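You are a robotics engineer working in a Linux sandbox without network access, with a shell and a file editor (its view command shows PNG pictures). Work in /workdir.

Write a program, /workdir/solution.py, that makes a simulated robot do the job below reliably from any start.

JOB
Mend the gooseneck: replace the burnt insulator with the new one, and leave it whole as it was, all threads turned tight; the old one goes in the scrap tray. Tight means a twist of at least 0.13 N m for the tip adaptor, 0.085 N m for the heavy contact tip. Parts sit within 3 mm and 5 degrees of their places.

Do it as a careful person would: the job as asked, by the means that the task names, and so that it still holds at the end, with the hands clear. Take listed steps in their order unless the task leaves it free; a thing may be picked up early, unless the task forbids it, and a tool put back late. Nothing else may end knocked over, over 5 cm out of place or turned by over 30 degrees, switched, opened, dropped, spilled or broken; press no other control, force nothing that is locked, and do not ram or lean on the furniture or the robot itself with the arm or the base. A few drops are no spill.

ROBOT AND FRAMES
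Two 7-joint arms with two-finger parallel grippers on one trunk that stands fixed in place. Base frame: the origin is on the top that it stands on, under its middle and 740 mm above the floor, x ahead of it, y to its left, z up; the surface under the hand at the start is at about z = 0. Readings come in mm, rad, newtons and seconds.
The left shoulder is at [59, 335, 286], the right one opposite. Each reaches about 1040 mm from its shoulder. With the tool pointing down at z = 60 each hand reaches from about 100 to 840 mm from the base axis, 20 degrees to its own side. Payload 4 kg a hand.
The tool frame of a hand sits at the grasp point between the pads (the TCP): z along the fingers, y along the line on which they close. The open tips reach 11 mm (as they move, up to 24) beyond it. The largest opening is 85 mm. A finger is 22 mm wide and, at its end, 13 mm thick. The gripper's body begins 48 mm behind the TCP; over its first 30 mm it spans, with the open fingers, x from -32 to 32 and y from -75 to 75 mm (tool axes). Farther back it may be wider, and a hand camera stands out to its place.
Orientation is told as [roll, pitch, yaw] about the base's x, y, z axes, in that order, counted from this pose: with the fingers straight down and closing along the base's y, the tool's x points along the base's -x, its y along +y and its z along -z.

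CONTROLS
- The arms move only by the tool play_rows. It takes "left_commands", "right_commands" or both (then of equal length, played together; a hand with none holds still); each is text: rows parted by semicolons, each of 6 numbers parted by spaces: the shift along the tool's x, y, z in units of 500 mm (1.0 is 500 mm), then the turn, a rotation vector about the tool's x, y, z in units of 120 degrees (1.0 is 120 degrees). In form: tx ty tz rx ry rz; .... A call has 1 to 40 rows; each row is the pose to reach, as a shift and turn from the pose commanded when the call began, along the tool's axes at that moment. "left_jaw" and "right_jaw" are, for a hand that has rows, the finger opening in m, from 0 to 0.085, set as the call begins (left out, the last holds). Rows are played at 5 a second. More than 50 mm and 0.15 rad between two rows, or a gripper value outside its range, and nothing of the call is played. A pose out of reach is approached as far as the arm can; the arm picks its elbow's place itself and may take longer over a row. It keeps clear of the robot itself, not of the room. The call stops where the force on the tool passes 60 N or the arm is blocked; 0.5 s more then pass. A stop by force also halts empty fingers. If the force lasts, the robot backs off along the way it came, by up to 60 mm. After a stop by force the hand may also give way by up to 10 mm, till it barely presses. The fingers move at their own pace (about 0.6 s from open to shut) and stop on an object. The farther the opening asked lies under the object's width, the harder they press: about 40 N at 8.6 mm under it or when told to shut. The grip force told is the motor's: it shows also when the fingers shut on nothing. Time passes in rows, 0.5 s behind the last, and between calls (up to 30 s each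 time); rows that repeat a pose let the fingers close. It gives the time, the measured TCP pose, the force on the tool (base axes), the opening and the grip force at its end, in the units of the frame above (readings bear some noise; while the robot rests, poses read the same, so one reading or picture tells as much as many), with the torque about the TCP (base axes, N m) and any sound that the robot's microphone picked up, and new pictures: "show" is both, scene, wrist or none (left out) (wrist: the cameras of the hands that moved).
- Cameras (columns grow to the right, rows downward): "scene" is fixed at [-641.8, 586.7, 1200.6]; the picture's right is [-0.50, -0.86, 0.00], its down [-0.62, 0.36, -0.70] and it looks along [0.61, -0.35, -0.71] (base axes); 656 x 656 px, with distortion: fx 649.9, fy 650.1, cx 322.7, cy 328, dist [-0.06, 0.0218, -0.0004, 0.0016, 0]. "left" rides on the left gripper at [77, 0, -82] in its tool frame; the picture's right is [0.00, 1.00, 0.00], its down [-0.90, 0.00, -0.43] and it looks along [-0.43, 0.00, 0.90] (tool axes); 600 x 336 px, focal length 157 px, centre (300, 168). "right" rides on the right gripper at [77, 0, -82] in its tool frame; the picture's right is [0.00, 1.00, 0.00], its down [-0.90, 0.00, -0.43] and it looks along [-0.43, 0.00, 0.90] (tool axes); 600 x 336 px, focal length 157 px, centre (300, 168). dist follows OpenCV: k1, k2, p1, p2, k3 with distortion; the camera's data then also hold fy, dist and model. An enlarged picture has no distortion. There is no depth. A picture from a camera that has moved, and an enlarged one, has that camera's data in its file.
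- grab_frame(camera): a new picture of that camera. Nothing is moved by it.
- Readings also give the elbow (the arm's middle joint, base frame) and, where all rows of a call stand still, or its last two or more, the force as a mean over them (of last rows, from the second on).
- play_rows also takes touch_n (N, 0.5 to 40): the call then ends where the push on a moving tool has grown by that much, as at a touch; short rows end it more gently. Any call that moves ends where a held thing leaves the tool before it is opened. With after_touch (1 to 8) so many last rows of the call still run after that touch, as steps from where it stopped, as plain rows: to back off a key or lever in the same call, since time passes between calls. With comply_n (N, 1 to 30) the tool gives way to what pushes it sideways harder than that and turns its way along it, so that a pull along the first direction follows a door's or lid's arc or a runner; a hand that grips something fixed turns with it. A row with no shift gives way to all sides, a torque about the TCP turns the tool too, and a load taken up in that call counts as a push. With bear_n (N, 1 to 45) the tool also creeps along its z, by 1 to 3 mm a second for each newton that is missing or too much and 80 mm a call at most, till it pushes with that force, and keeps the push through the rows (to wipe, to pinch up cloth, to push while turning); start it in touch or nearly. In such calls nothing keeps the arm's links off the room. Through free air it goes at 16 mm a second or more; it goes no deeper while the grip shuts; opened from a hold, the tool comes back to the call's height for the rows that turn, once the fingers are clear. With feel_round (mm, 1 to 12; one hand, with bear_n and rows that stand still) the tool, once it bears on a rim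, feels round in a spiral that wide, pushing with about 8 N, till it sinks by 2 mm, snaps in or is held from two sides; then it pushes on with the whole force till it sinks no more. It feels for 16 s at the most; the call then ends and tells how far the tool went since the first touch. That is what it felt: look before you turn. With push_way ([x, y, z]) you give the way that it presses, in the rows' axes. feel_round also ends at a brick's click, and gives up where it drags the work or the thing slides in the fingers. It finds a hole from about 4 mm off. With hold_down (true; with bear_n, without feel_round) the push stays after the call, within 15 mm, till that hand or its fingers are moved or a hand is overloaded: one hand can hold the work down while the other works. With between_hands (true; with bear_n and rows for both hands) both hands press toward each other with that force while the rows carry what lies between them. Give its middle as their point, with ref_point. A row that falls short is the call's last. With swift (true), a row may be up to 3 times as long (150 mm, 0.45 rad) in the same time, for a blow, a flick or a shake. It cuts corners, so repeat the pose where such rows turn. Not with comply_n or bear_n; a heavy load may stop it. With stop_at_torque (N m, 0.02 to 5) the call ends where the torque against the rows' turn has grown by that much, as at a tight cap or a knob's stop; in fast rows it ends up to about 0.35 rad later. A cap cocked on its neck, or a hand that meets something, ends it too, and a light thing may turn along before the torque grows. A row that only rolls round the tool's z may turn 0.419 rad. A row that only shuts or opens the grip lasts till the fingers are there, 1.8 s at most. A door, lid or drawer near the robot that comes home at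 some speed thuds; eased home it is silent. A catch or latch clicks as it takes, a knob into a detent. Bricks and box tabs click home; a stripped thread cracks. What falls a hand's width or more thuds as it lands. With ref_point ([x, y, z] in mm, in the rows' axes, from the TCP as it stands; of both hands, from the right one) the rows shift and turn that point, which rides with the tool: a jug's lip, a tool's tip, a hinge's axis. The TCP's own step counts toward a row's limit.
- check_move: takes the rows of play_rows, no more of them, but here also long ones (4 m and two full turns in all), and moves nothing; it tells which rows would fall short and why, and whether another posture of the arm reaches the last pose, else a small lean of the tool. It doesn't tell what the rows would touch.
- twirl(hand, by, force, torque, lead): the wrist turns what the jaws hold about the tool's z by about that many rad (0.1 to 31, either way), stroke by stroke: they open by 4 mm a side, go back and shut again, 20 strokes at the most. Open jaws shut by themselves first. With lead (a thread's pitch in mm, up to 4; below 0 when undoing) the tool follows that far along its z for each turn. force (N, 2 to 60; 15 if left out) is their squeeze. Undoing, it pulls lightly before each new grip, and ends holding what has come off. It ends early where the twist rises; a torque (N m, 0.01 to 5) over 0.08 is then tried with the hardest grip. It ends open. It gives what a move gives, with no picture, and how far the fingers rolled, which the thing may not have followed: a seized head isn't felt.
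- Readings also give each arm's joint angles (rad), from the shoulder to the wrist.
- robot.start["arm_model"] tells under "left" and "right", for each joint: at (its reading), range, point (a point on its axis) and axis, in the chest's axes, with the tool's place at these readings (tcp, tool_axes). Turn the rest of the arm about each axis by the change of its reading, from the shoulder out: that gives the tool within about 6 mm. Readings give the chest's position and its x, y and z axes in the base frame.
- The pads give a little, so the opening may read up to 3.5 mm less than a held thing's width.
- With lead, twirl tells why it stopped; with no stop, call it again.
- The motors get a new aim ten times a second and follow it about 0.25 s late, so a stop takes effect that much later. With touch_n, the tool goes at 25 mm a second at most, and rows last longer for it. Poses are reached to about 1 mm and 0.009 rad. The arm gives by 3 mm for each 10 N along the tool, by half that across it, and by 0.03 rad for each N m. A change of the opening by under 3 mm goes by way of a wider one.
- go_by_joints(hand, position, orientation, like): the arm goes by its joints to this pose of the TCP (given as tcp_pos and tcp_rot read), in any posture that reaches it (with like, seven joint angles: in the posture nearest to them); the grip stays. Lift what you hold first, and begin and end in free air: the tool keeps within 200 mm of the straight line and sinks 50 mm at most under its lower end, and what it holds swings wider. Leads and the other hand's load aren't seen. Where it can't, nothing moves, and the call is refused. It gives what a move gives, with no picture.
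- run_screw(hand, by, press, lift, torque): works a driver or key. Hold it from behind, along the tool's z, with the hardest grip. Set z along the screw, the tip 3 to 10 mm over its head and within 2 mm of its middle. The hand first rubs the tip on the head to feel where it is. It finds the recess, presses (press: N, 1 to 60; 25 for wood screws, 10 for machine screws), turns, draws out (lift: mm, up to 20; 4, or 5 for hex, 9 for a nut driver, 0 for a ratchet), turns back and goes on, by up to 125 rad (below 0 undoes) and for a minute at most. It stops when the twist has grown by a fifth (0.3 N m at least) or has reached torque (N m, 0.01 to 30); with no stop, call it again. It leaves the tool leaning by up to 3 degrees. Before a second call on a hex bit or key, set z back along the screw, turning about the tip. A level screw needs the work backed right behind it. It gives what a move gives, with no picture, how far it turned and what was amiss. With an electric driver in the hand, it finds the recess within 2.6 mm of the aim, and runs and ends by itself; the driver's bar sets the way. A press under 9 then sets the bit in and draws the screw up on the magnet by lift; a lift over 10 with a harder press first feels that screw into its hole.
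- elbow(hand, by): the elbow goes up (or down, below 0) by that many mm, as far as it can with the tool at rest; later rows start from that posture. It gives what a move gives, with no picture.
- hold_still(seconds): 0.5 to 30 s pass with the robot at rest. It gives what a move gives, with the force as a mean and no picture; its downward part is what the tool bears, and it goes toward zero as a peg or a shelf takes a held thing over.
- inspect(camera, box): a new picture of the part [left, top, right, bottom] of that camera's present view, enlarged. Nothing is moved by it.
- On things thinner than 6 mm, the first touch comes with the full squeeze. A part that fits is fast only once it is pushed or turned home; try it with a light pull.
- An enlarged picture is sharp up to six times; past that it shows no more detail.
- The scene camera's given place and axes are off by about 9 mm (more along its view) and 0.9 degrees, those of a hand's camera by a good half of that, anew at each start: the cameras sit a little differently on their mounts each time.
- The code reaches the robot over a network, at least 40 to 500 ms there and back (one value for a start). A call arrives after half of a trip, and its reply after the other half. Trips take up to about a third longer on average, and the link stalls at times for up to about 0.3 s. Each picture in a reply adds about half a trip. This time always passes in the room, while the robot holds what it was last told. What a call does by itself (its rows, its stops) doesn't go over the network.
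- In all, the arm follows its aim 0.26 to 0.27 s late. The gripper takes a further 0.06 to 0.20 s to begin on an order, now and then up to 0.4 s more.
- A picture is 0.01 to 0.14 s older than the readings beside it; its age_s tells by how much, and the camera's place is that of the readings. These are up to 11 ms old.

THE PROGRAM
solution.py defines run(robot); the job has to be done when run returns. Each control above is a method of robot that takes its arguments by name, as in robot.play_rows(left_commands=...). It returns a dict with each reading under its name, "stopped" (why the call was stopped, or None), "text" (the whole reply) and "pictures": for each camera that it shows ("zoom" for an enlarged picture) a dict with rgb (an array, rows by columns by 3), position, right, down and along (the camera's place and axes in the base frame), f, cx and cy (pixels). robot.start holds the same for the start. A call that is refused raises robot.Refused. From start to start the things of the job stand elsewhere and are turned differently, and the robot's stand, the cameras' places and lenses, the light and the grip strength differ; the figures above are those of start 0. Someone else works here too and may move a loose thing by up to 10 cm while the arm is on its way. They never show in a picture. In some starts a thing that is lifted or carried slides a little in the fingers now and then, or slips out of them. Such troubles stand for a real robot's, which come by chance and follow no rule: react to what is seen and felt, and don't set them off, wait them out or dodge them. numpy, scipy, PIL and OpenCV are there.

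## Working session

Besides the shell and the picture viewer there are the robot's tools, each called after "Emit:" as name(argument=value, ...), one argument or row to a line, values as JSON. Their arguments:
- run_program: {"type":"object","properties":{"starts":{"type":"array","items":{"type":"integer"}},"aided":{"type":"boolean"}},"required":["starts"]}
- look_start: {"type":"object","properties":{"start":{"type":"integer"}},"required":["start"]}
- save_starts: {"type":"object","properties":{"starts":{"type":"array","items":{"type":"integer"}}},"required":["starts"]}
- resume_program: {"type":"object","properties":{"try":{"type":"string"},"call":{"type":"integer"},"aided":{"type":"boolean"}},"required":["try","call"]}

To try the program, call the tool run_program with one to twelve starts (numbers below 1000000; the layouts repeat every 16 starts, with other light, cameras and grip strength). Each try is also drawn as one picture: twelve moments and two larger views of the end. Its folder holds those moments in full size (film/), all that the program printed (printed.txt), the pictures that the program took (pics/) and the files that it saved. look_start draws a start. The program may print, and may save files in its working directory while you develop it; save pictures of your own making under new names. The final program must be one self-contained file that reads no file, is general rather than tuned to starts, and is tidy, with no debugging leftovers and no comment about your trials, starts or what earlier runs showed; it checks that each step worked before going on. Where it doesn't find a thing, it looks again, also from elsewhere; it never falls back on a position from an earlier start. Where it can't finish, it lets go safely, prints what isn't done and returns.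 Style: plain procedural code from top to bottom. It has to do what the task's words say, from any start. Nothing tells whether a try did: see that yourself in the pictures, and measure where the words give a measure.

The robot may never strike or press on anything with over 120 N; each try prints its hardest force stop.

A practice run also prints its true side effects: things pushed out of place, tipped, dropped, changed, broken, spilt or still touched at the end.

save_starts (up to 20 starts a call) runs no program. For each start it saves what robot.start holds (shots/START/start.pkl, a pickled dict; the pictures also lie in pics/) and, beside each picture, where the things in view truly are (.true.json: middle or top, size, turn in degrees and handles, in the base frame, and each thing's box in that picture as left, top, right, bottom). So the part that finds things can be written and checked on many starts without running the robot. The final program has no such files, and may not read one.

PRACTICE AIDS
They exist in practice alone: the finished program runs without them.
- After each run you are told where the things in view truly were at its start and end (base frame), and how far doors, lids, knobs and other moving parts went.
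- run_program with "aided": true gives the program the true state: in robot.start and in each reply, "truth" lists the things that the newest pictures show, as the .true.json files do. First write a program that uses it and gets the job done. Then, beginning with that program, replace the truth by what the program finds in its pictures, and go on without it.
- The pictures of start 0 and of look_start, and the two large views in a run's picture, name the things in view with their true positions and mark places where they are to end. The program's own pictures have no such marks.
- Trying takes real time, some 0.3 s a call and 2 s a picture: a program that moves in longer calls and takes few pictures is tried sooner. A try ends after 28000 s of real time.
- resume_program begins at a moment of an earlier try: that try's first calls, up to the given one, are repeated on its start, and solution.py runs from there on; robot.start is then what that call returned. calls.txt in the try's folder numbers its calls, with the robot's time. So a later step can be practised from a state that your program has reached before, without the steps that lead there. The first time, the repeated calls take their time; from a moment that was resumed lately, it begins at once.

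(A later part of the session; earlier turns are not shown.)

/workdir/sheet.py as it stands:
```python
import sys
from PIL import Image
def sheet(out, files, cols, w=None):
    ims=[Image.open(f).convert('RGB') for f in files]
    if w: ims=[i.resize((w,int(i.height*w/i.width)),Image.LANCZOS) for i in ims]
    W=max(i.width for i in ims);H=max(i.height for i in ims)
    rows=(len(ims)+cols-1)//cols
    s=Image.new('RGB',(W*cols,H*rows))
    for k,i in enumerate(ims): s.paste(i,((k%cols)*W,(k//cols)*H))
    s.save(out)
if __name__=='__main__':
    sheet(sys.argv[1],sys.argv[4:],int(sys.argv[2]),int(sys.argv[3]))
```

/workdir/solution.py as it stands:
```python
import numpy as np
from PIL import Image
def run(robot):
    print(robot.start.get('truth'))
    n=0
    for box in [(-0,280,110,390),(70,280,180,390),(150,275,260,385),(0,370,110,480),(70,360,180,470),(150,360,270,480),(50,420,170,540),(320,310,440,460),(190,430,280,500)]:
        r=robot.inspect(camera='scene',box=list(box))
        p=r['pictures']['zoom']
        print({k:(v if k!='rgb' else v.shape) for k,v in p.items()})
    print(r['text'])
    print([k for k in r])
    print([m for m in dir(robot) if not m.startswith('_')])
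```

View /workdir/pics/a.png

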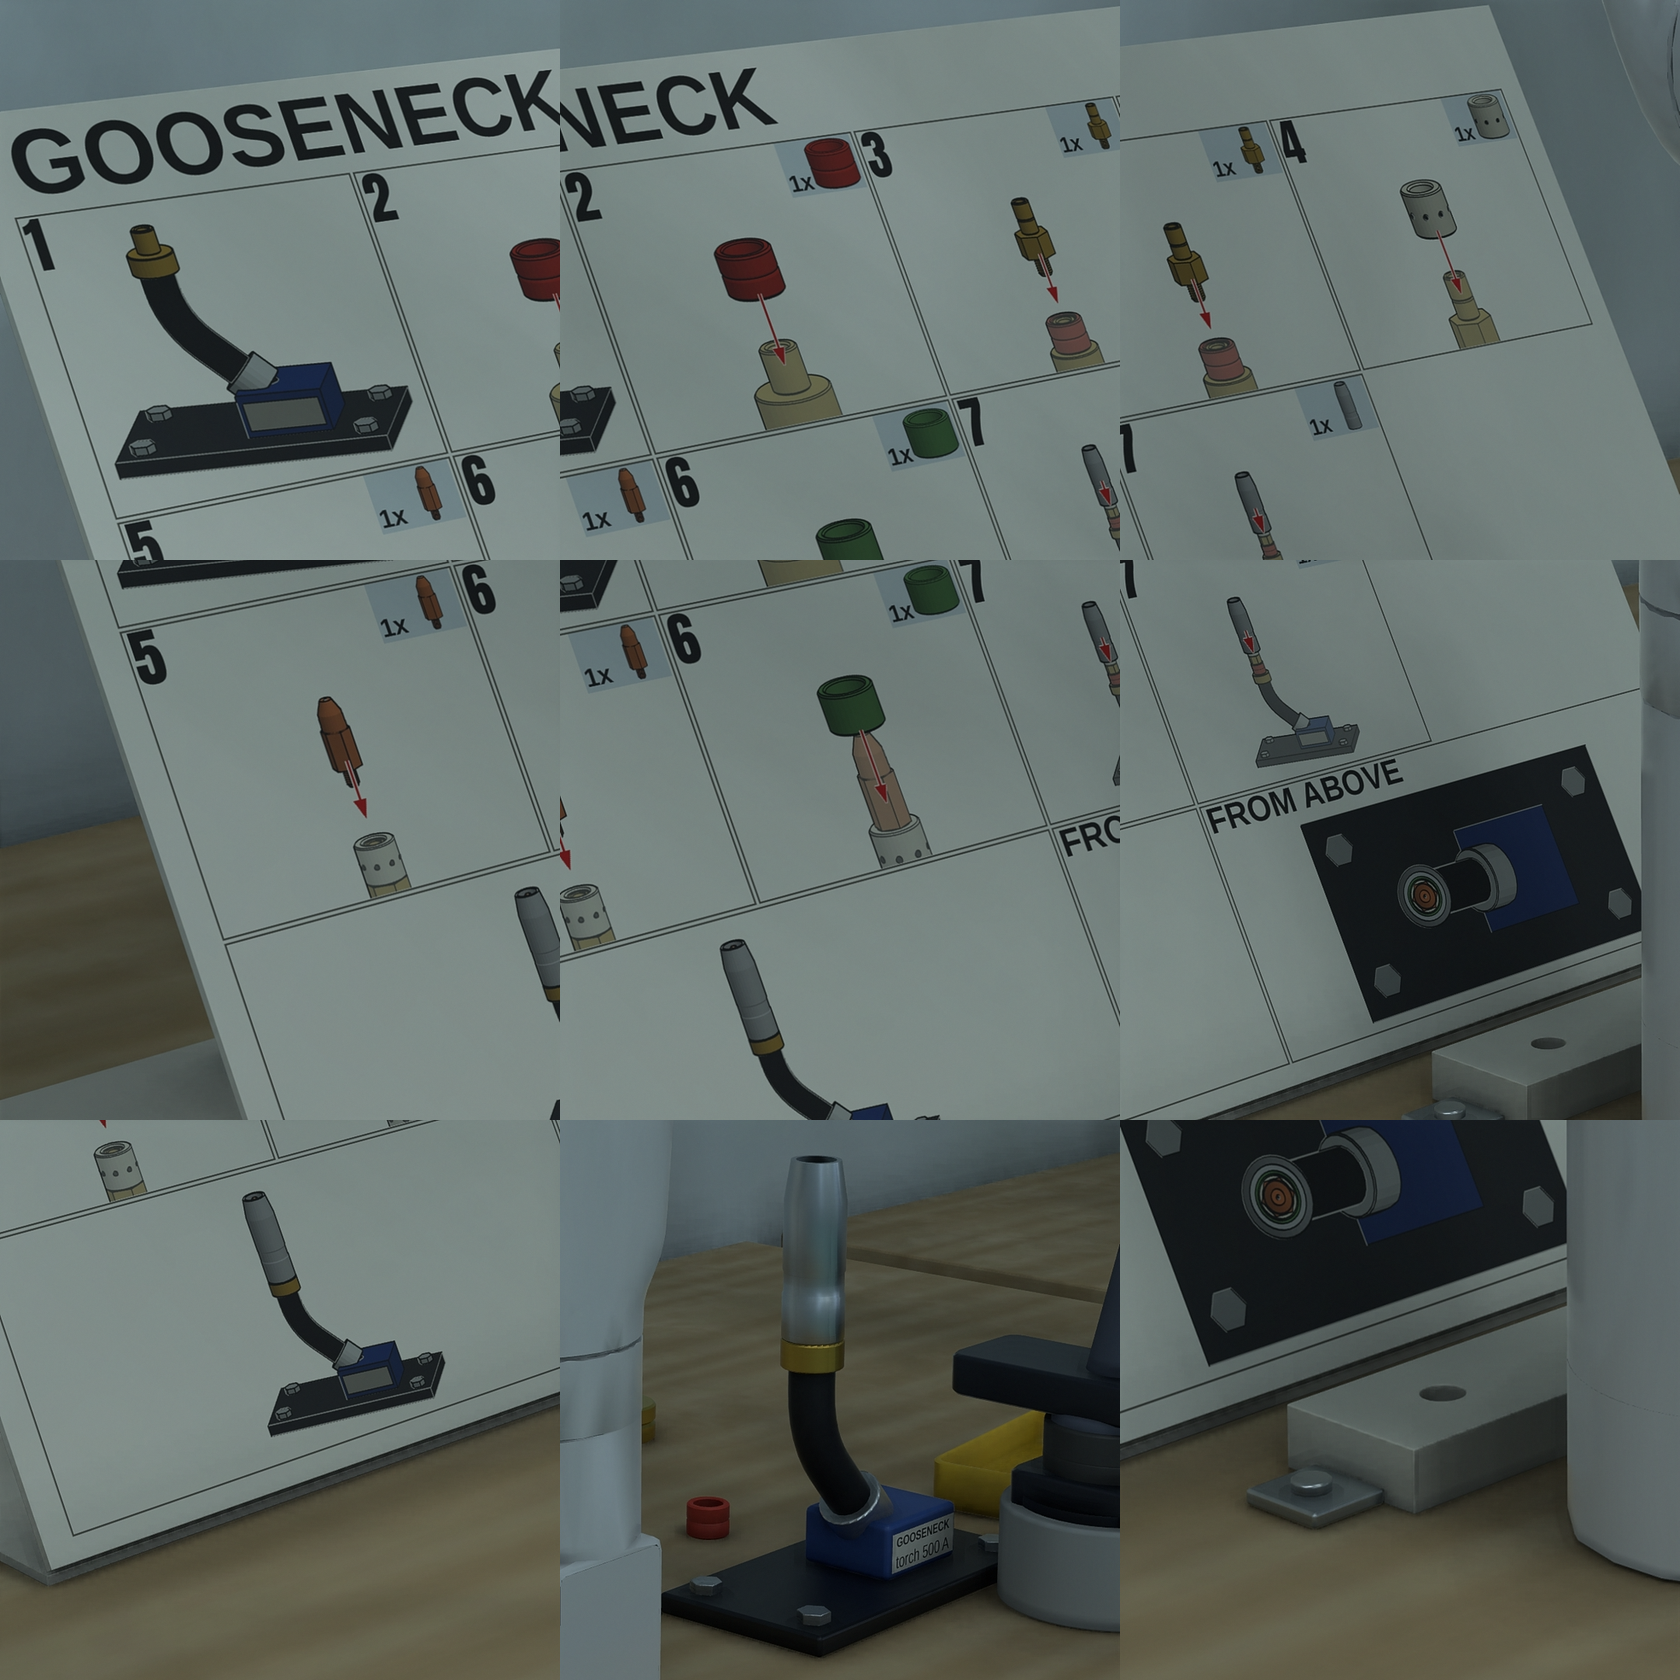

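```bash
mkdir -p /workdir/dev; cd /workdir; cat > dev/base.py <<'E'
import numpy as np, cv2, pickle, time
from scipy.spatial.transform import Rotation as Rot
np.set_printoptions(precision=2, suppress=True, linewidth=200)
R0 = np.diag([-1.0, 1.0, -1.0])
S = {}
def note(r):
    for k, v in r.items():
        if k != 'pictures': S[k] = v
    return r
def pose(h):
    return np.array(S[h + '_tcp_pos'], float), Rot.from_euler('xyz', S[h + '_tcp_rot']).as_matrix() @ R0
def down(yaw):
    return Rot.from_euler('z', yaw).as_matrix() @ R0
def rows_to(h, way, step=40.0, turn=0.14, hold=0):
    p0, Q0 = pose(h)
    out = []
    pa, Qa = p0, Q0
    for pb, Qb in way:
        pb = np.array(pb, float)
        w = Rot.from_matrix(Qa.T @ Qb).as_rotvec()
        n = max(1, int(np.ceil(max(np.linalg.norm(pb - pa) / step, np.linalg.norm(w) / turn))))
        for i in range(1, n + 1):
            p = pa + (pb - pa) * i / n
            Q = Qa @ Rot.from_rotvec(w * i / n).as_matrix()
            out.append(np.r_[Q0.T @ (p - p0) / 500, Rot.from_matrix(Q0.T @ Q).as_rotvec() / np.radians(120)])
        pa, Qa = pb, Qb
    out += [out[-1]] * hold
    return out
def txt(rows):
    return '; '.join(' '.join('%.6f' % v for v in r) for r in rows)
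def brief(r, h, tag=''):
    print(tag, 't', r.get('time_s'), r.get(h + '_tcp_pos'), r.get(h + '_tcp_rot'), 'F', r.get(h + '_force'), 'M', r.get(h + '_moment'), 'w', r.get(h + '_grip_width'), 'g', r.get(h + '_grasp_force'), 'stop:', r['stopped'])
    known = ('time_s', 'left_', 'right_', 'chest')
    for l in r['text'].split('\n'):
        if not l.startswith(known): print('      >', l)
def move(robot, h, p, Q=None, jaw=None, step=40.0, turn=0.14, hold=0, tag='move', **kw):
    if Q is None: Q = pose(h)[1]
    a = {h + '_commands': txt(rows_to(h, [(p, Q)], step, turn, hold))}
    if jaw is not None: a[h + '_jaw'] = jaw / 1000
    r = note(robot.play_rows(**a, **kw))
    brief(r, h, tag)
    return r
def rel(robot, h, rows, jaw=None, tag='rel', **kw):
    a = {h + '_commands': txt([np.r_[np.array(r[:3]) / 500, np.array(r[3:]) / np.radians(120)] for r in rows])}
    if jaw is not None: a[h + '_jaw'] = jaw / 1000
    r = note(robot.play_rows(**a, **kw))
    brief(r, h, tag)
    return r
def proj(c, P):
    d = np.array(P, float) - c['position']
    z = d @ c['along']
    return np.stack([c['cx'] + c['f'] * (d @ c['right']) / z, c['cy'] + c.get('fy', c['f']) * (d @ c['down']) / z], -1)
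def cam_of(h):
    p, Q = pose(h)
    return dict(position=p + Q @ [77, 0, -82], right=Q @ [0, 1, 0], down=Q @ [-0.9028, 0, -0.43], along=Q @ [-0.43, 0, 0.9028], f=157.1, cx=300., cy=168.)
def zoom_at(robot, h, P, half=50):
    c = cam_of(h) if h != 'scene' else robot.start['pictures']['scene']
    u, v = proj(c, P)
    W, H = (600, 336) if h != 'scene' else (656, 656)
    hv = half * H / W
    u = np.clip(u, half, W - half); v = np.clip(v, hv, H - hv)
    r = robot.inspect(camera=h, box=[int(u - half), int(v - hv), int(u + half), int(v + hv)])
    note({k: v for k, v in r.items() if k == 'truth'})
    return r['pictures']['zoom']
def truth(name):
    for t in S.get('truth', []):
        if t['name'] == name: return t
def show_truth():
    for t in S.get('truth', []):
        print('   T', {k: v for k, v in t.items() if k != 'box'})
E
cat > mk.sh <<'E'
#!/bin/sh
cat /workdir/dev/base.py - > /workdir/solution.py
E
chmod +x mk.sh; ./mk.sh <<'E'
def run(robot):
    note(robot.start)
    h='left'
    N=np.array([203,-285,205.])
    move(robot,h,[350,-200,400],show='both')
    for yaw in (0,0.7,-0.7,-1.5,1.5,2.3,-2.3):
      for z in (260,130):
        r=robot.check_move(left_commands=txt(rows_to(h,[([203,-285,400],down(yaw)),([203,-285,z],down(yaw))],step=100,turn=0.5)))
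        print(yaw,z,r['text'])
    move(robot,h,[203,-285,300],down(-0.7),show='both')
    print(S['left_joint angles'])
    move(robot,h,[203,-285,240],down(-0.7),show='both')
    z=zoom_at(robot,h,N); print({k:(v if k!='rgb' else v.shape) for k,v in z.items()})
    print(cam_of(h))
    show_truth()
E
```

```text
(no output)
```

Emit:
run_program(
  starts=[4],
  aided=true,
)

```text
start 4: the program ran to its end; ended at 14 s after 18 calls; force stops 0; side effects: none; picture: runs/004_start4/film.png
truly, at the start (base frame, mm): insulator middle [203.0, -194.0, 8.0], turned 160.0 degrees; heavy contact tip middle [203.0, -285.0, 182.0], turned -45.0 degrees; push-on nozzle middle [203.0, -285.0, 165.0], turned -45.0 degrees; scrap top [442.0, -482.0, 4.0], turned -56.0 degrees; leaflet middle [319.0, -28.0, 133.0], turned -41.0 degrees; inlet guide middle [337.0, -547.0, 20.0], turned -47.0 degrees; grooved drive roll middle [493.0, -221.0, 10.0], turned -51.0 degrees; scrap tray middle [442.0, -482.0, 13.0], turned -56.0 degrees
truly, at the end (base frame, mm): insulator middle [203.0, -194.0, 8.0], turned 160.0 degrees; spatter guard middle [203.0, -285.0, 178.0], turned -45.0 degrees; heavy contact tip middle [203.0, -285.0, 182.0], turned -45.0 degrees; push-on nozzle middle [203.0, -285.0, 165.0], turned -45.0 degrees; scrap top [442.0, -482.0, 4.0], turned -56.0 degrees; leaflet middle [319.0, -28.0, 133.0], turned -41.0 degrees; inlet guide middle [337.0, -547.0, 20.0], turned -47.0 degrees; grooved drive roll middle [493.0, -221.0, 10.0], turned -51.0 degrees; scrap tray middle [442.0, -482.0, 13.0], turned -56.0 degrees
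nd would fall short: row 2, 3, 4, 5, 6, 7 (row 2: joint 6 at its end (1 is at the shoulder); short by 5.0 mm and 0.052 rad; another posture of the arm reaches the last pose)
-2.3 130 left hand would fall short: row 2, 3, 4, 5, 6, 7, 8 (row 2: joint 6 at its end (1 is at the shoulder); short by 5.0 mm and 0.052 rad; another posture of the arm reaches the last pose)
move t 10.7 [200.2, -284.7, 300.7] [-0.003, -0.005, -0.7] F [0.2, 0.0, -0.1] M [-0.03, 0.0, 0.01] w 85.2 g 0.0 stop: None
      > left joints allow a turn about the tool's z of: [0.698, -5.76]
[1.316, 0.862, -0.112, 0.553, 0.087, 1.723, 2.466]
move t 12.4 [203.8, -286.0, 239.6] [-0.002, -0.003, -0.698] F [-0.3, 0.0, 0.1] M [-0.02, -0.03, -0.01] w 85.2 g 0.0 stop: None
      > left joints allow a turn about the tool's z of: [0.698, -5.934]
{'position': array([ 144.2, -235.4,  320.7]), 'right': array([0.64, 0.77, 0.  ]), 'down': array([ 0.69, -0.58,  0.43]), 'along': array([ 0.33, -0.28, -0.9 ]), 'f': 942.7, 'cx': 300.0, 'cy': 48.0, 'age_s': 0.079, 'rgb': (336, 600, 3)}
{'position': array([ 144.73, -236.23,  321.37]), 'right': array([ 0.64,  0.77, -0.  ]), 'down': array([ 0.69, -0.58,  0.43]), 'along': array([ 0.33, -0.28, -0.9 ]), 'f': 157.1, 'cx': 300.0, 'cy': 168.0}
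   T {'name': 'insulator', 'centre': [203.0, -194.0, 8.0], 'size': [21.0, 21.0, 16.0], 'yaw': 160.0, 'tilt': 0, 'foot_top_z': [0.0, 16.0]}
   T {'name': 'spatter guard', 'centre': [203.0, -285.0, 178.0], 'size': [21.0, 21.0, 14.0], 'yaw': -45.0, 'tilt': 0, 'foot_top_z': [171.0, 185.0]}
   T {'name': 'heavy contact tip', 'centre': [203.0, -285.0, 182.0], 'size': [14.0, 12.0, 41.0], 'yaw': -45.0, 'tilt': 0, 'foot_top_z': [162.0, 203.0]}
   T {'name': 'push-on nozzle', 'centre': [203.0, -285.0, 165.0], 'size': [28.0, 28.0, 80.0], 'yaw': -45.0, 'tilt': 0, 'foot_top_z': [125.0, 205.0]}
   T {'name': 'scrap', 'top': [442.0, -482.0, 4.0], 'size': [124.0, 94.0], 'yaw': -56.0}
   T {'name': 'leaflet', 'centre': [319.0, -28.0, 133.0], 'size': [420.0, 193.0, 265.0], 'yaw': -41.0, 'tilt': 0, 'foot_top_z': [0.0, 265.0]}
   T {'name': 'inlet guide', 'centre': [337.0, -547.0, 20.0], 'size': [50.0, 18.0, 40.0], 'yaw': -47.0, 'tilt': 0, 'foot_top_z': [0.0, 40.0]}
   T {'name': 'grooved drive roll', 'centre': [493.0, -221.0, 10.0], 'size': [40.0, 40.0, 20.0], 'yaw': -51.0, 'tilt': 0, 'foot_top_z': [0.0, 20.0]}
   T {'name': 'scrap tray', 'centre': [442.0, -482.0, 13.0], 'size': [130.0, 100.0, 25.0], 'yaw': -56.0, 'tilt': 0, 'foot_top_z': [0.0, 25.0]}
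```

```bash
cd /workdir; cut -c1-330 runs/004_start4/printed.txt | head -24; ls runs/004_start4/pics; cat runs/004_start4/calls.txt | cut -c1-200 | head; python3 sheet.py pics/a.png 2 0 runs/004_start4/pics/00[23]_scene.png runs/004_start4/pics/003_left.png runs/004_start4/pics/*zoom.png
```

```text
move t 2.5 [355.1, -191.2, 397.3] [0.0, -0.001, 0.0] F [0.3, 0.5, 0.1] M [0.0, -0.03, 0.02] w 85.2 g 0.1 stop: None
      > left hand out of reach, approached as far as the arm can: row 6 (row 6: joint 6 at its end (1 is at the shoulder); short by 10.0 mm and 0.0 rad)
      > left joints allow a turn about the tool's z of: [0.873, -5.236]
0 260 left hand would fall short: row 1, 2, 3 (row 1: joint 6 at its end (1 is at the shoulder); short by 34.0 mm and 0.0 rad; another posture of the arm reaches the last pose)
0 130 left hand would fall short: row 1, 2, 3, 5 (row 1: joint 6 at its end (1 is at the shoulder); short by 34.0 mm and 0.0 rad; no clear posture reaches the last pose from here; it does with the tool turned by [-0.262, 0.0, 0.0] rad about the base axes)
0.7 260 left hand would fall short: row 1, 2, 3 (row 1: joint 6 at its end (1 is at the shoulder); short by 30.0 mm and 0.122 rad; another posture of the arm reaches the last pose)
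0.7 130 left hand would fall short: row 1, 2, 3 (row 1: joint 6 at its end (1 is at the shoulder); short by 30.0 mm and 0.122 rad; another posture of the arm reaches the last pose)
-0.7 260 left hand would fall short: row 1, 2, 3 (row 1: joint 6 at its end (1 is at the shoulder); short by 30.0 mm and 0.122 rad; another posture of the arm reaches the last pose)
-0.7 130 left hand would fall short: row 1, 2, 3 (row 1: joint 6 at its end (1 is at the shoulder); short by 30.0 mm and 0.122 rad; another posture of the arm reaches the last pose)
-1.5 260 left hand would fall short: row 2, 3, 4, 5 (row 2: joint 6 at its end (1 is at the shoulder); short by 23.0 mm and 0.192 rad; another posture of the arm reaches the last pose)
-1.5 130 left hand would fall short: row 2, 3, 4, 5 (row 2: joint 6 at its end (1 is at the shoulder); short by 23.0 mm and 0.192 rad; another posture of the arm reaches the last pose)
1.5 260 left hand would fall short: row 2, 3, 4, 5, 6 (row 2: joint 6 at its end (1 is at the shoulder); short by 23.0 mm and 0.192 rad; another posture of the arm reaches the last pose)
1.5 130 left hand would fall short: row 2, 3, 4, 5 (row 2: joint 6 at its end (1 is at the shoulder); short by 23.0 mm and 0.192 rad; another posture of the arm reaches the last pose)
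2.3 260 left hand would fall short: row 2, 3, 4, 5, 6, 7 (row 2: joint 6 at its end (1 is at the shoulder); short by 5.0 mm and 0.052 rad; another posture of the arm reaches the last pose)
2.3 130 left hand would fall short: row 2, 3, 4, 5, 6 (row 2: joint 6 at its end (1 is at the shoulder); short by 5.0 mm and 0.052 rad; another posture of the arm reaches the last pose)
-2.3 260 left hand would fall short: row 2, 3, 4, 5, 6, 7 (row 2: joint 6 at its end (1 is at the shoulder); short by 5.0 mm and 0.052 rad; another posture of the arm reaches the last pose)
-2.3 130 left hand would fall short: row 2, 3, 4, 5, 6, 7, 8 (row 2: joint 6 at its end (1 is at the shoulder); short by 5.0 mm and 0.052 rad; another posture of the arm reaches the last pose)
move t 10.7 [200.2, -284.7, 300.7] [-0.003, -0.005, -0.7] F [0.2, 0.0, -0.1] M [-0.03, 0.0, 0.01] w 85.2 g 0.0 stop: None
      > left joints allow a turn about the tool's z of: [0.698, -5.76]
[1.316, 0.862, -0.112, 0.553, 0.087, 1.723, 2.466]
move t 12.4 [203.8, -286.0, 239.6] [-0.002, -0.003, -0.698] F [-0.3, 0.0, 0.1] M [-0.02, -0.03, -0.01] w 85.2 g 0.0 stop: None
      > left joints allow a turn about the tool's z of: [0.698, -5.934]
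{'position': array([ 144.2, -235.4,  320.7]), 'right': array([0.64, 0.77, 0.  ]), 'down': array([ 0.69, -0.58,  0.43]), 'along': array([ 0.33, -0.28, -0.9 ]), 'f': 942.7, 'cx': 300.0, 'cy': 48.0, 'age_s': 0.079, 'rgb': (336, 600, 3)}
{'position': array([ 144.73, -236.23,  321.37]), 'right': array([ 0.64,  0.77, -0.  ]), 'down': array([ 0.69, -0.58,  0.43]), 'along': array([ 0.33, -0.28, -0.9 ]), 'f': 157.1, 'cx': 300.0, 'cy': 168.0}
000_left.json
000_left.png
000_right.json
000_right.png
000_scene.json
000_scene.png
001_left.json
001_left.png
001_scene.json
001_scene.png
017_left.json
017_left.png
017_scene.json
017_scene.png
018_left.json
018_left.png
018_scene.json
018_scene.png
019_zoom.json
019_zoom.png
1 2.5 s play_rows
2 3.5 s check_move
3 3.9 s check_move
4 4.3 s check_move
5 4.6 s check_move
6 5.0 s check_move
7 5.4 s check_move
8 5.8 s check_move
9 6.1 s check_move
10 6.5 s check_moveTraceback (most recent call last):
  File "/workdir/sheet.py", line 12, in <module>
    sheet(sys.argv[1],sys.argv[4:],int(sys.argv[2]),int(sys.argv[3]))
    ~~~~~^^^^^^^^^^^^^^^^^^^^^^^^^^^^^^^^^^^^^^^^^^^^^^^^^^^^^^^^^^^^
  File "/workdir/sheet.py", line 4, in sheet
    ims=[Image.open(f).convert('RGB') for f in files]
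         ~~~~~~~~~~^^^
    fp = builtins.open(filename, "rb")
FileNotFoundError: [Errno 2] No such file or directory: 'runs/004_start4/pics/00[23]_scene.png'
```

View /workdir/runs/004_start4/film.png

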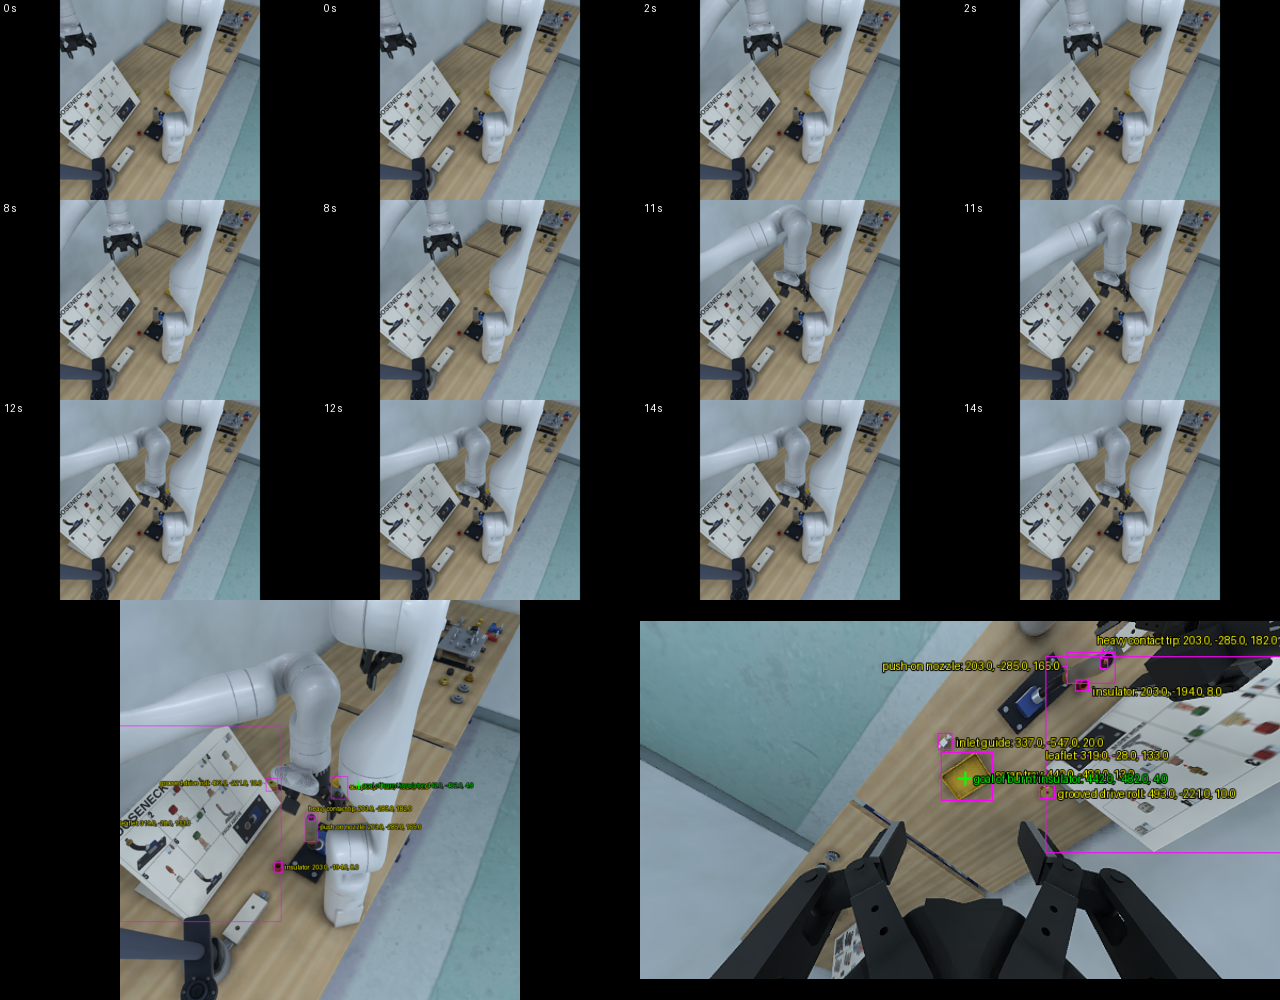

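```bash
cd /workdir; python3 sheet.py pics/a.png 2 0 runs/004_start4/pics/0{01,17,18}_left.png runs/004_start4/pics/*zoom.png
```

```text
(no output)
```

View /workdir/pics/a.png

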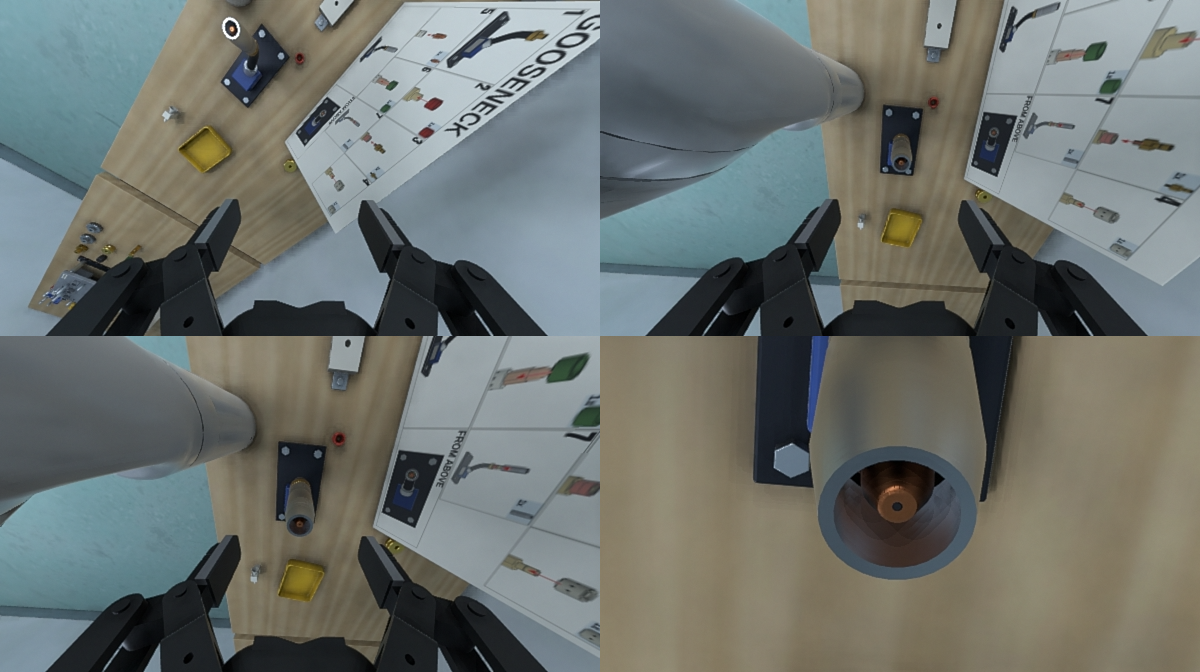

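```bash
cd /workdir; cat >> dev/base.py <<'E'
def settle(robot, h, p, Q, tol=0.15, n=4, **kw):
    p = np.array(p, float)
    for i in range(n):
        a, B = pose(h)
        e = np.linalg.norm(p - a); w = np.linalg.norm(Rot.from_matrix(B.T @ Q).as_rotvec())
        if e < tol and w < 0.002: break
        move(robot, h, p, Q, tag='  settle', **kw)
E
./mk.sh <<'E'
def run(robot):
    note(robot.start)
    h='left'
    Q=down(-0.78)
    move(robot,h,[350,-150,340],Q)
    move(robot,h,[203,-285,250],Q,jaw=45)
    settle(robot,h,[203,-285,250],Q)
    move(robot,h,[203,-285,175],Q)
    settle(robot,h,[203,-285,175],Q)
    r=note(robot.hold_still(seconds=1)); brief(r,h,'hold')
    rel(robot,h,[[0]*6]*2,jaw=0,show='wrist')
    r=note(robot.hold_still(seconds=1)); brief(r,h,'hold')
    for i in range(8):
        rel(robot,h,[[0,0,-2,0,0,0]]*3)
    rel(robot,h,[[0,0,-k*8,0,0,0] for k in range(1,11)],show='both')
    show_truth()
    zoom_at(robot,h,pose(h)[0]-[0,0,30])
    zoom_at(robot,'scene',[203,-285,170],50)
    move(robot,h,[300,-420,260],Q,show='both')
    show_truth()
E
```

```text
(no output)
```

Emit:
run_program(
  starts=[14],
  aided=true,
)

```text
start 14: the program ran to its end; ended at 35 s after 26 calls; force stops 0; side effects: tr nozzle is still touched; picture: runs/005_start14/film.png
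truly, at the start (base frame, mm): insulator middle [313.0, -461.0, 8.0], turned -149.0 degrees; heavy contact tip middle [203.0, -285.0, 182.0], turned -45.0 degrees; push-on nozzle middle [203.0, -285.0, 165.0], turned -45.0 degrees; scrap top [433.0, -331.0, 4.0], turned -64.0 degrees; leaflet middle [361.0, 58.0, 133.0], turned -33.0 degrees; grooved drive roll middle [493.0, -221.0, 10.0], turned -51.0 degrees; inlet guide middle [337.0, -547.0, 20.0], turned -47.0 degrees
truly, at the end (base frame, mm): insulator middle [313.0, -461.0, 8.0], turned -149.0 degrees; gas diffuser middle [203.0, -285.0, 162.0], turned -45.0 degrees; spatter guard middle [203.0, -284.0, 178.0], turned -45.0 degrees; tip adaptor middle [203.0, -285.0, 150.0], turned -45.0 degrees; heavy contact tip middle [203.0, -285.0, 182.0], turned -45.0 degrees; push-on nozzle middle [232.0, -324.0, 258.0], turned -45.0 degrees; burnt insulator middle [203.0, -285.0, 133.0], turned -45.0 degrees; scrap top [433.0, -331.0, 4.0], turned -64.0 degrees; scrap tray middle [433.0, -331.0, 13.0], turned -64.0 degrees; inlet guide middle [337.0, -547.0, 20.0], turned -47.0 degrees; grooved drive roll middle [493.0, -221.0, 10.0], turned -51.0 degrees; leaflet middle [361.0, 58.0, 133.0], turned -33.0 degrees
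_top_z': [0.0, 25.0]}
   T {'name': 'inlet guide', 'centre': [337.0, -547.0, 20.0], 'size': [50.0, 18.0, 40.0], 'yaw': -47.0, 'tilt': 0, 'foot_top_z': [0.0, 40.0]}
   T {'name': 'grooved drive roll', 'centre': [493.0, -221.0, 10.0], 'size': [40.0, 40.0, 20.0], 'yaw': -51.0, 'tilt': 0, 'foot_top_z': [0.0, 20.0]}
   T {'name': 'leaflet', 'centre': [361.0, 58.0, 133.0], 'size': [420.0, 193.0, 265.0], 'yaw': -33.0, 'tilt': 0, 'foot_top_z': [0.0, 265.0]}
move t 34.7 [232.3, -323.8, 269.3] [-0.005, -0.005, -0.78] F [0.0, -0.2, -2.0] M [0.0, -0.02, 0.01] w 28.1 g 47.4 stop: None
      > left hand out of reach, approached as far as the arm can: row 2 (row 2: joint 4 at its end (1 is at the shoulder); short by 19.0 mm and 0.0 rad)
      > left joints allow a turn about the tool's z of: [0.349, -5.585]
   T {'name': 'insulator', 'centre': [313.0, -461.0, 8.0], 'size': [21.0, 21.0, 16.0], 'yaw': -149.0, 'tilt': 0, 'foot_top_z': [0.0, 16.0]}
   T {'name': 'gas diffuser', 'centre': [203.0, -285.0, 162.0], 'size': [19.0, 19.0, 18.0], 'yaw': -45.0, 'tilt': 0, 'foot_top_z': [153.0, 171.0]}
   T {'name': 'spatter guard', 'centre': [203.0, -284.0, 178.0], 'size': [21.0, 21.0, 14.0], 'yaw': -45.0, 'tilt': 0, 'foot_top_z': [171.0, 185.0]}
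   T {'name': 'tip adaptor', 'centre': [203.0, -285.0, 150.0], 'size': [20.0, 17.0, 40.0], 'yaw': -45.0, 'tilt': 0, 'foot_top_z': [130.0, 170.0]}
   T {'name': 'heavy contact tip', 'centre': [203.0, -285.0, 182.0], 'size': [14.0, 12.0, 41.0], 'yaw': -45.0, 'tilt': 0, 'foot_top_z': [162.0, 203.0]}
   T {'name': 'push-on nozzle', 'centre': [232.0, -324.0, 259.0], 'size': [28.0, 28.0, 80.0], 'yaw': -45.0, 'tilt': 0, 'foot_top_z': [219.0, 299.0]}
   T {'name': 'burnt insulator', 'centre': [203.0, -285.0, 133.0], 'size': [21.0, 21.0, 16.0], 'yaw': -45.0, 'tilt': 0, 'foot_top_z': [125.0, 141.0]}
   T {'name': 'scrap', 'top': [433.0, -331.0, 4.0], 'size': [124.0, 94.0], 'yaw': -64.0}
   T {'name': 'scrap tray', 'centre': [433.0, -331.0, 13.0], 'size': [130.0, 100.0, 25.0], 'yaw': -64.0, 'tilt': 0, 'foot_top_z': [0.0, 25.0]}
   T {'name': 'inlet guide', 'centre': [337.0, -547.0, 20.0], 'size': [50.0, 18.0, 40.0], 'yaw': -47.0, 'tilt': 0, 'foot_top_z': [0.0, 40.0]}
   T {'name': 'grooved drive roll', 'centre': [493.0, -221.0, 10.0], 'size': [40.0, 40.0, 20.0], 'yaw': -51.0, 'tilt': 0, 'foot_top_z': [0.0, 20.0]}
   T {'name': 'leaflet', 'centre': [361.0, 58.0, 133.0], 'size': [420.0, 193.0, 265.0], 'yaw': -33.0, 'tilt': 0, 'foot_top_z': [0.0, 265.0]}
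```

```bash
cd /workdir; grep -v "joints allow\|   T " runs/005_start14/printed.txt | cut -c1-230; python3 sheet.py pics/a.png 3 0 $(ls runs/005_start14/pics/*.png | tail -7| head -6)
```

```text
move t 2.2 [349.1, -150.2, 339.6] [0.0, 0.0, -0.78] F [0.0, 0.0, 0.6] M [-0.01, 0.04, 0.01] w 85.2 g 0.0 stop: None
move t 4.1 [205.7, -285.9, 249.3] [0.003, 0.0, -0.779] F [0.0, 0.6, 0.4] M [-0.01, -0.01, -0.01] w 44.9 g 0.1 stop: None
  settle t 5.1 [202.4, -284.5, 250.2] [0.0, 0.0, -0.78] F [-0.9, -0.2, 0.0] M [0.0, -0.01, -0.01] w 44.9 g 0.0 stop: None
  settle t 6.1 [202.6, -284.6, 249.9] [0.0, 0.0, -0.78] F [-0.8, -0.2, -0.6] M [0.0, 0.0, 0.02] w 44.9 g 0.1 stop: None
  settle t 7.0 [202.6, -284.6, 250.0] [0.0, 0.0, -0.78] F [-0.1, 0.3, 0.1] M [0.02, 0.02, -0.01] w 44.9 g 0.0 stop: None
  settle t 8.0 [203.2, -285.4, 250.0] [0.0, 0.0, -0.78] F [-0.1, 0.1, 1.0] M [-0.04, -0.02, 0.01] w 44.9 g 0.1 stop: None
move t 9.3 [203.6, -283.9, 176.8] [0.001, 0.0, -0.78] F [-0.4, -0.4, -0.7] M [0.01, 0.0, 0.04] w 44.9 g 0.0 stop: None
  settle t 10.3 [202.8, -285.8, 174.0] [0.0, 0.0, -0.78] F [0.3, 0.5, -0.5] M [0.02, 0.0, 0.0] w 44.9 g 0.0 stop: None
  settle t 11.3 [201.8, -284.9, 175.1] [0.0, 0.0, -0.78] F [-0.2, 0.1, 0.9] M [-0.01, 0.0, -0.02] w 44.9 g 0.1 stop: None
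  settle t 12.3 [203.4, -285.2, 175.0] [0.0, 0.0, -0.78] F [0.4, 0.3, 0.2] M [-0.01, 0.0, 0.01] w 44.9 g 0.0 stop: None
  settle t 13.3 [203.3, -285.1, 175.1] [0.0, 0.0, -0.78] F [-0.2, 0.4, -0.2] M [0.03, 0.0, 0.01] w 44.9 g 0.0 stop: None
hold t 15.0 [203.3, -285.1, 175.1] [0.0, 0.0, -0.78] F [0.2, -0.4, 0.0] M [-0.01, 0.0, 0.02] w 44.9 g 0.1 stop: None
rel t 16.4 [203.1, -285.3, 175.1] [0.0, 0.0, -0.78] F [-0.8, 0.1, -0.1] M [0.0, 0.02, 0.03] w 28.1 g 48.1 stop: None
hold t 18.3 [203.1, -285.3, 175.1] [0.0, 0.0, -0.78] F [-1.1, -0.6, -0.1] M [0.02, 0.01, 0.02] w 28.1 g 48.1 stop: None
rel t 19.7 [203.1, -285.3, 175.1] [0.0, 0.0, -0.78] F [-0.6, -1.0, -4.2] M [-0.06, 0.02, 0.01] w 28.1 g 47.3 stop: None
rel t 21.0 [203.3, -286.0, 183.3] [-0.002, -0.003, -0.78] F [-0.7, 2.6, 1.2] M [0.13, 0.08, 0.0] w 28.1 g 48.1 stop: None
      > heard: pop
rel t 22.4 [202.7, -284.8, 181.1] [0.0, 0.0, -0.78] F [-0.3, -0.1, -1.5] M [-0.03, 0.01, -0.01] w 28.1 g 47.8 stop: None
rel t 23.8 [202.6, -285.0, 182.7] [0.0, 0.0, -0.78] F [-0.2, -0.7, -1.0] M [-0.02, 0.0, 0.02] w 28.1 g 47.8 stop: None
rel t 25.1 [202.7, -285.0, 184.0] [0.0, 0.0, -0.78] F [0.2, 0.0, -1.9] M [-0.01, 0.01, -0.02] w 28.1 g 48.1 stop: None
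rel t 26.5 [202.6, -284.7, 186.5] [0.0, 0.0, -0.78] F [0.3, 0.7, -1.5] M [0.01, -0.02, -0.02] w 28.1 g 47.5 stop: None
rel t 27.9 [202.9, -284.9, 189.3] [0.0, 0.0, -0.78] F [1.1, 0.2, -1.4] M [-0.01, 0.0, -0.03] w 28.1 g 47.7 stop: None
rel t 29.2 [203.1, -285.0, 191.0] [0.0, 0.0, -0.78] F [-0.3, -0.1, -1.5] M [0.03, -0.01, 0.0] w 28.1 g 47.3 stop: None
rel t 32.0 [203.0, -284.6, 271.6] [0.0, 0.0, -0.78] F [-0.1, 1.2, -0.4] M [0.02, 0.02, -0.01] w 28.1 g 48.5 stop: None
move t 34.7 [232.3, -323.8, 269.3] [-0.005, -0.005, -0.78] F [0.0, -0.2, -2.0] M [0.0, -0.02, 0.01] w 28.1 g 47.4 stop: None
      > left hand out of reach, approached as far as the arm can: row 2 (row 2: joint 4 at its end (1 is at the shoulder); short by 19.0 mm and 0.0 rad)
```

View /workdir/pics/a.png

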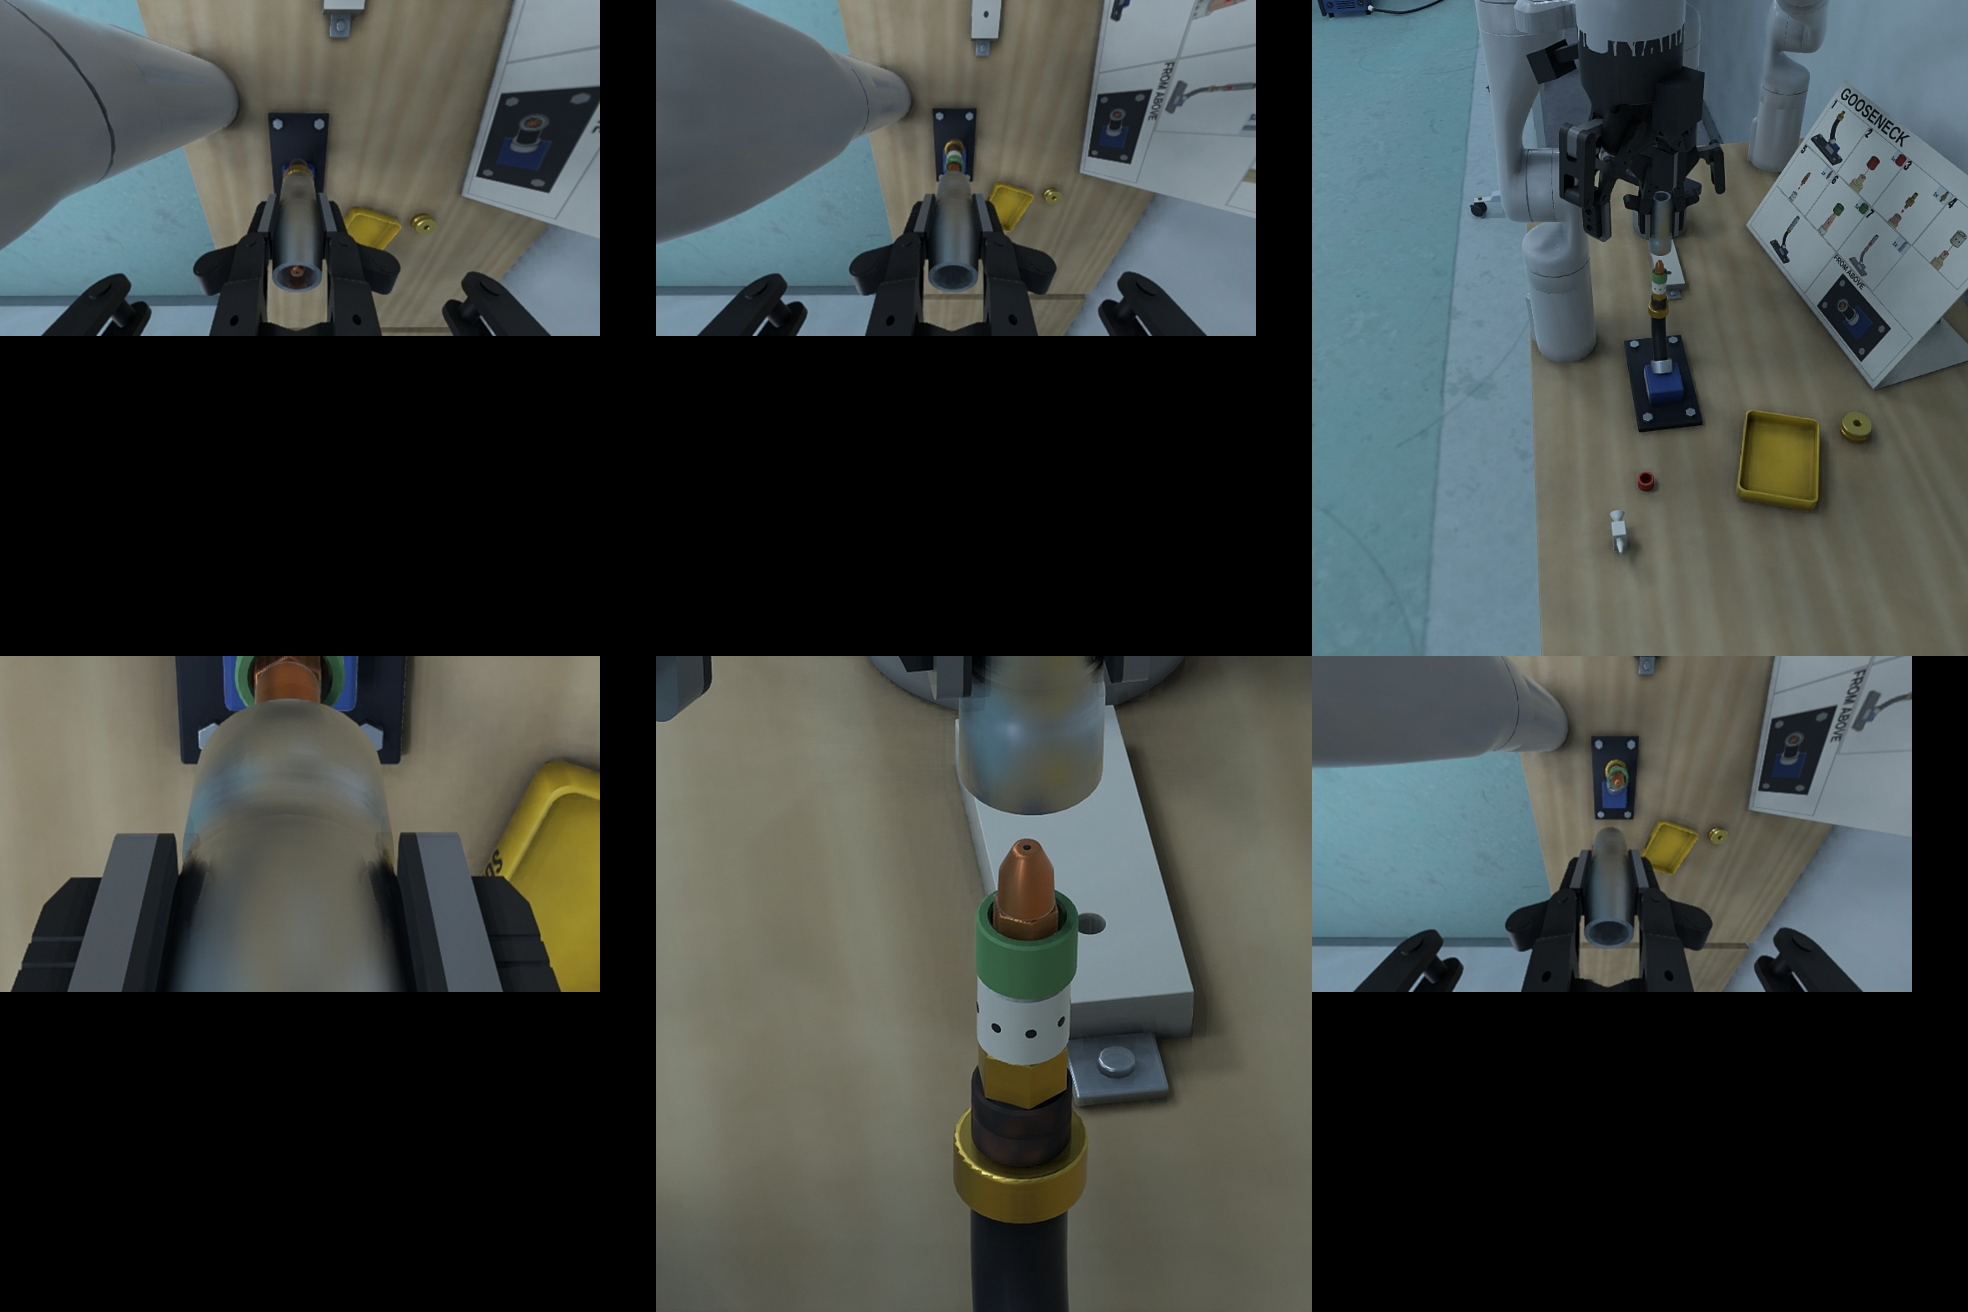

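```bash
cd /workdir; python3 - <<'E'
s=open('dev/base.py').read()
s=s.replace("if not l.startswith(known): print","if not l.startswith(known) and 'joints allow' not in l: print")
s=s.replace("print('   T', {k: v for k, v in t.items() if k != 'box'})","if t['name'] not in ('leaflet','scrap','scrap tray','inlet guide','grooved drive roll'): print('   T', t['name'], t['centre'], t['yaw'], t['tilt'], t['foot_top_z'])")
s+='''
def grip(robot, h, jaw=0, **kw):
    return rel(robot, h, [[0] * 6], jaw=jaw, tag='grip', **kw)
def go(robot, h, p, Q=None, jaw=None, tol=0.4):
    if Q is None: Q = pose(h)[1]
    move(robot, h, p, Q, jaw=jaw, hold=1)
    settle(robot, h, p, Q, tol=tol)
def look(robot, h):
    note(robot.grab_frame(camera=h)); show_truth()
'''
open('dev/base.py','w').write(s)
E
./mk.sh <<'E'
def run(robot):
    note(robot.start)
    h='left'
    Q=down(-0.78)
    X,Y=203,-285
    move(robot,h,[350,-150,340],Q)
    go(robot,h,[X,Y,250],Q,jaw=45)
    go(robot,h,[X,Y,190],Q)
    grip(robot,h,0)
    move(robot,h,[X,Y,280],Q,step=8)
    move(robot,h,[280,-200,280],Q)
    move(robot,h,[280,-200,80],Q)
    move(robot,h,[280,-200,55],Q,step=2,touch_n=3)
    grip(robot,h,45)
    move(robot,h,[280,-200,260],Q)
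    go(robot,h,[X,Y,240],Q,jaw=36)
    zoom_at(robot,h,[X,Y,175])
    go(robot,h,[X,Y,197],Q)
    grip(robot,h,15)
    zoom_at(robot,h,[X,Y,175])
    move(robot,h,[X,Y,245],Q,step=8)
    zoom_at(robot,h,[X,Y,200])
    move(robot,h,[220,-150,245],Q)
    move(robot,h,[220,-150,40],Q)
    move(robot,h,[220,-150,15],Q,step=2,touch_n=3)
    grip(robot,h,36)
    move(robot,h,[200,-130,60],Q,jaw=85)
    zoom_at(robot,h,[220,-150,10])
    move(robot,h,[270,-200,60],Q,jaw=85) if False else None
    move(robot,h,[220,-150,250],Q)
    go(robot,h,[X,Y,240],Q,jaw=36)
    zoom_at(robot,h,[X,Y,175])
    zoom_at(robot,'scene',[X,Y,165],50)
    look(robot,h)
E
```

```text
(no output)
```

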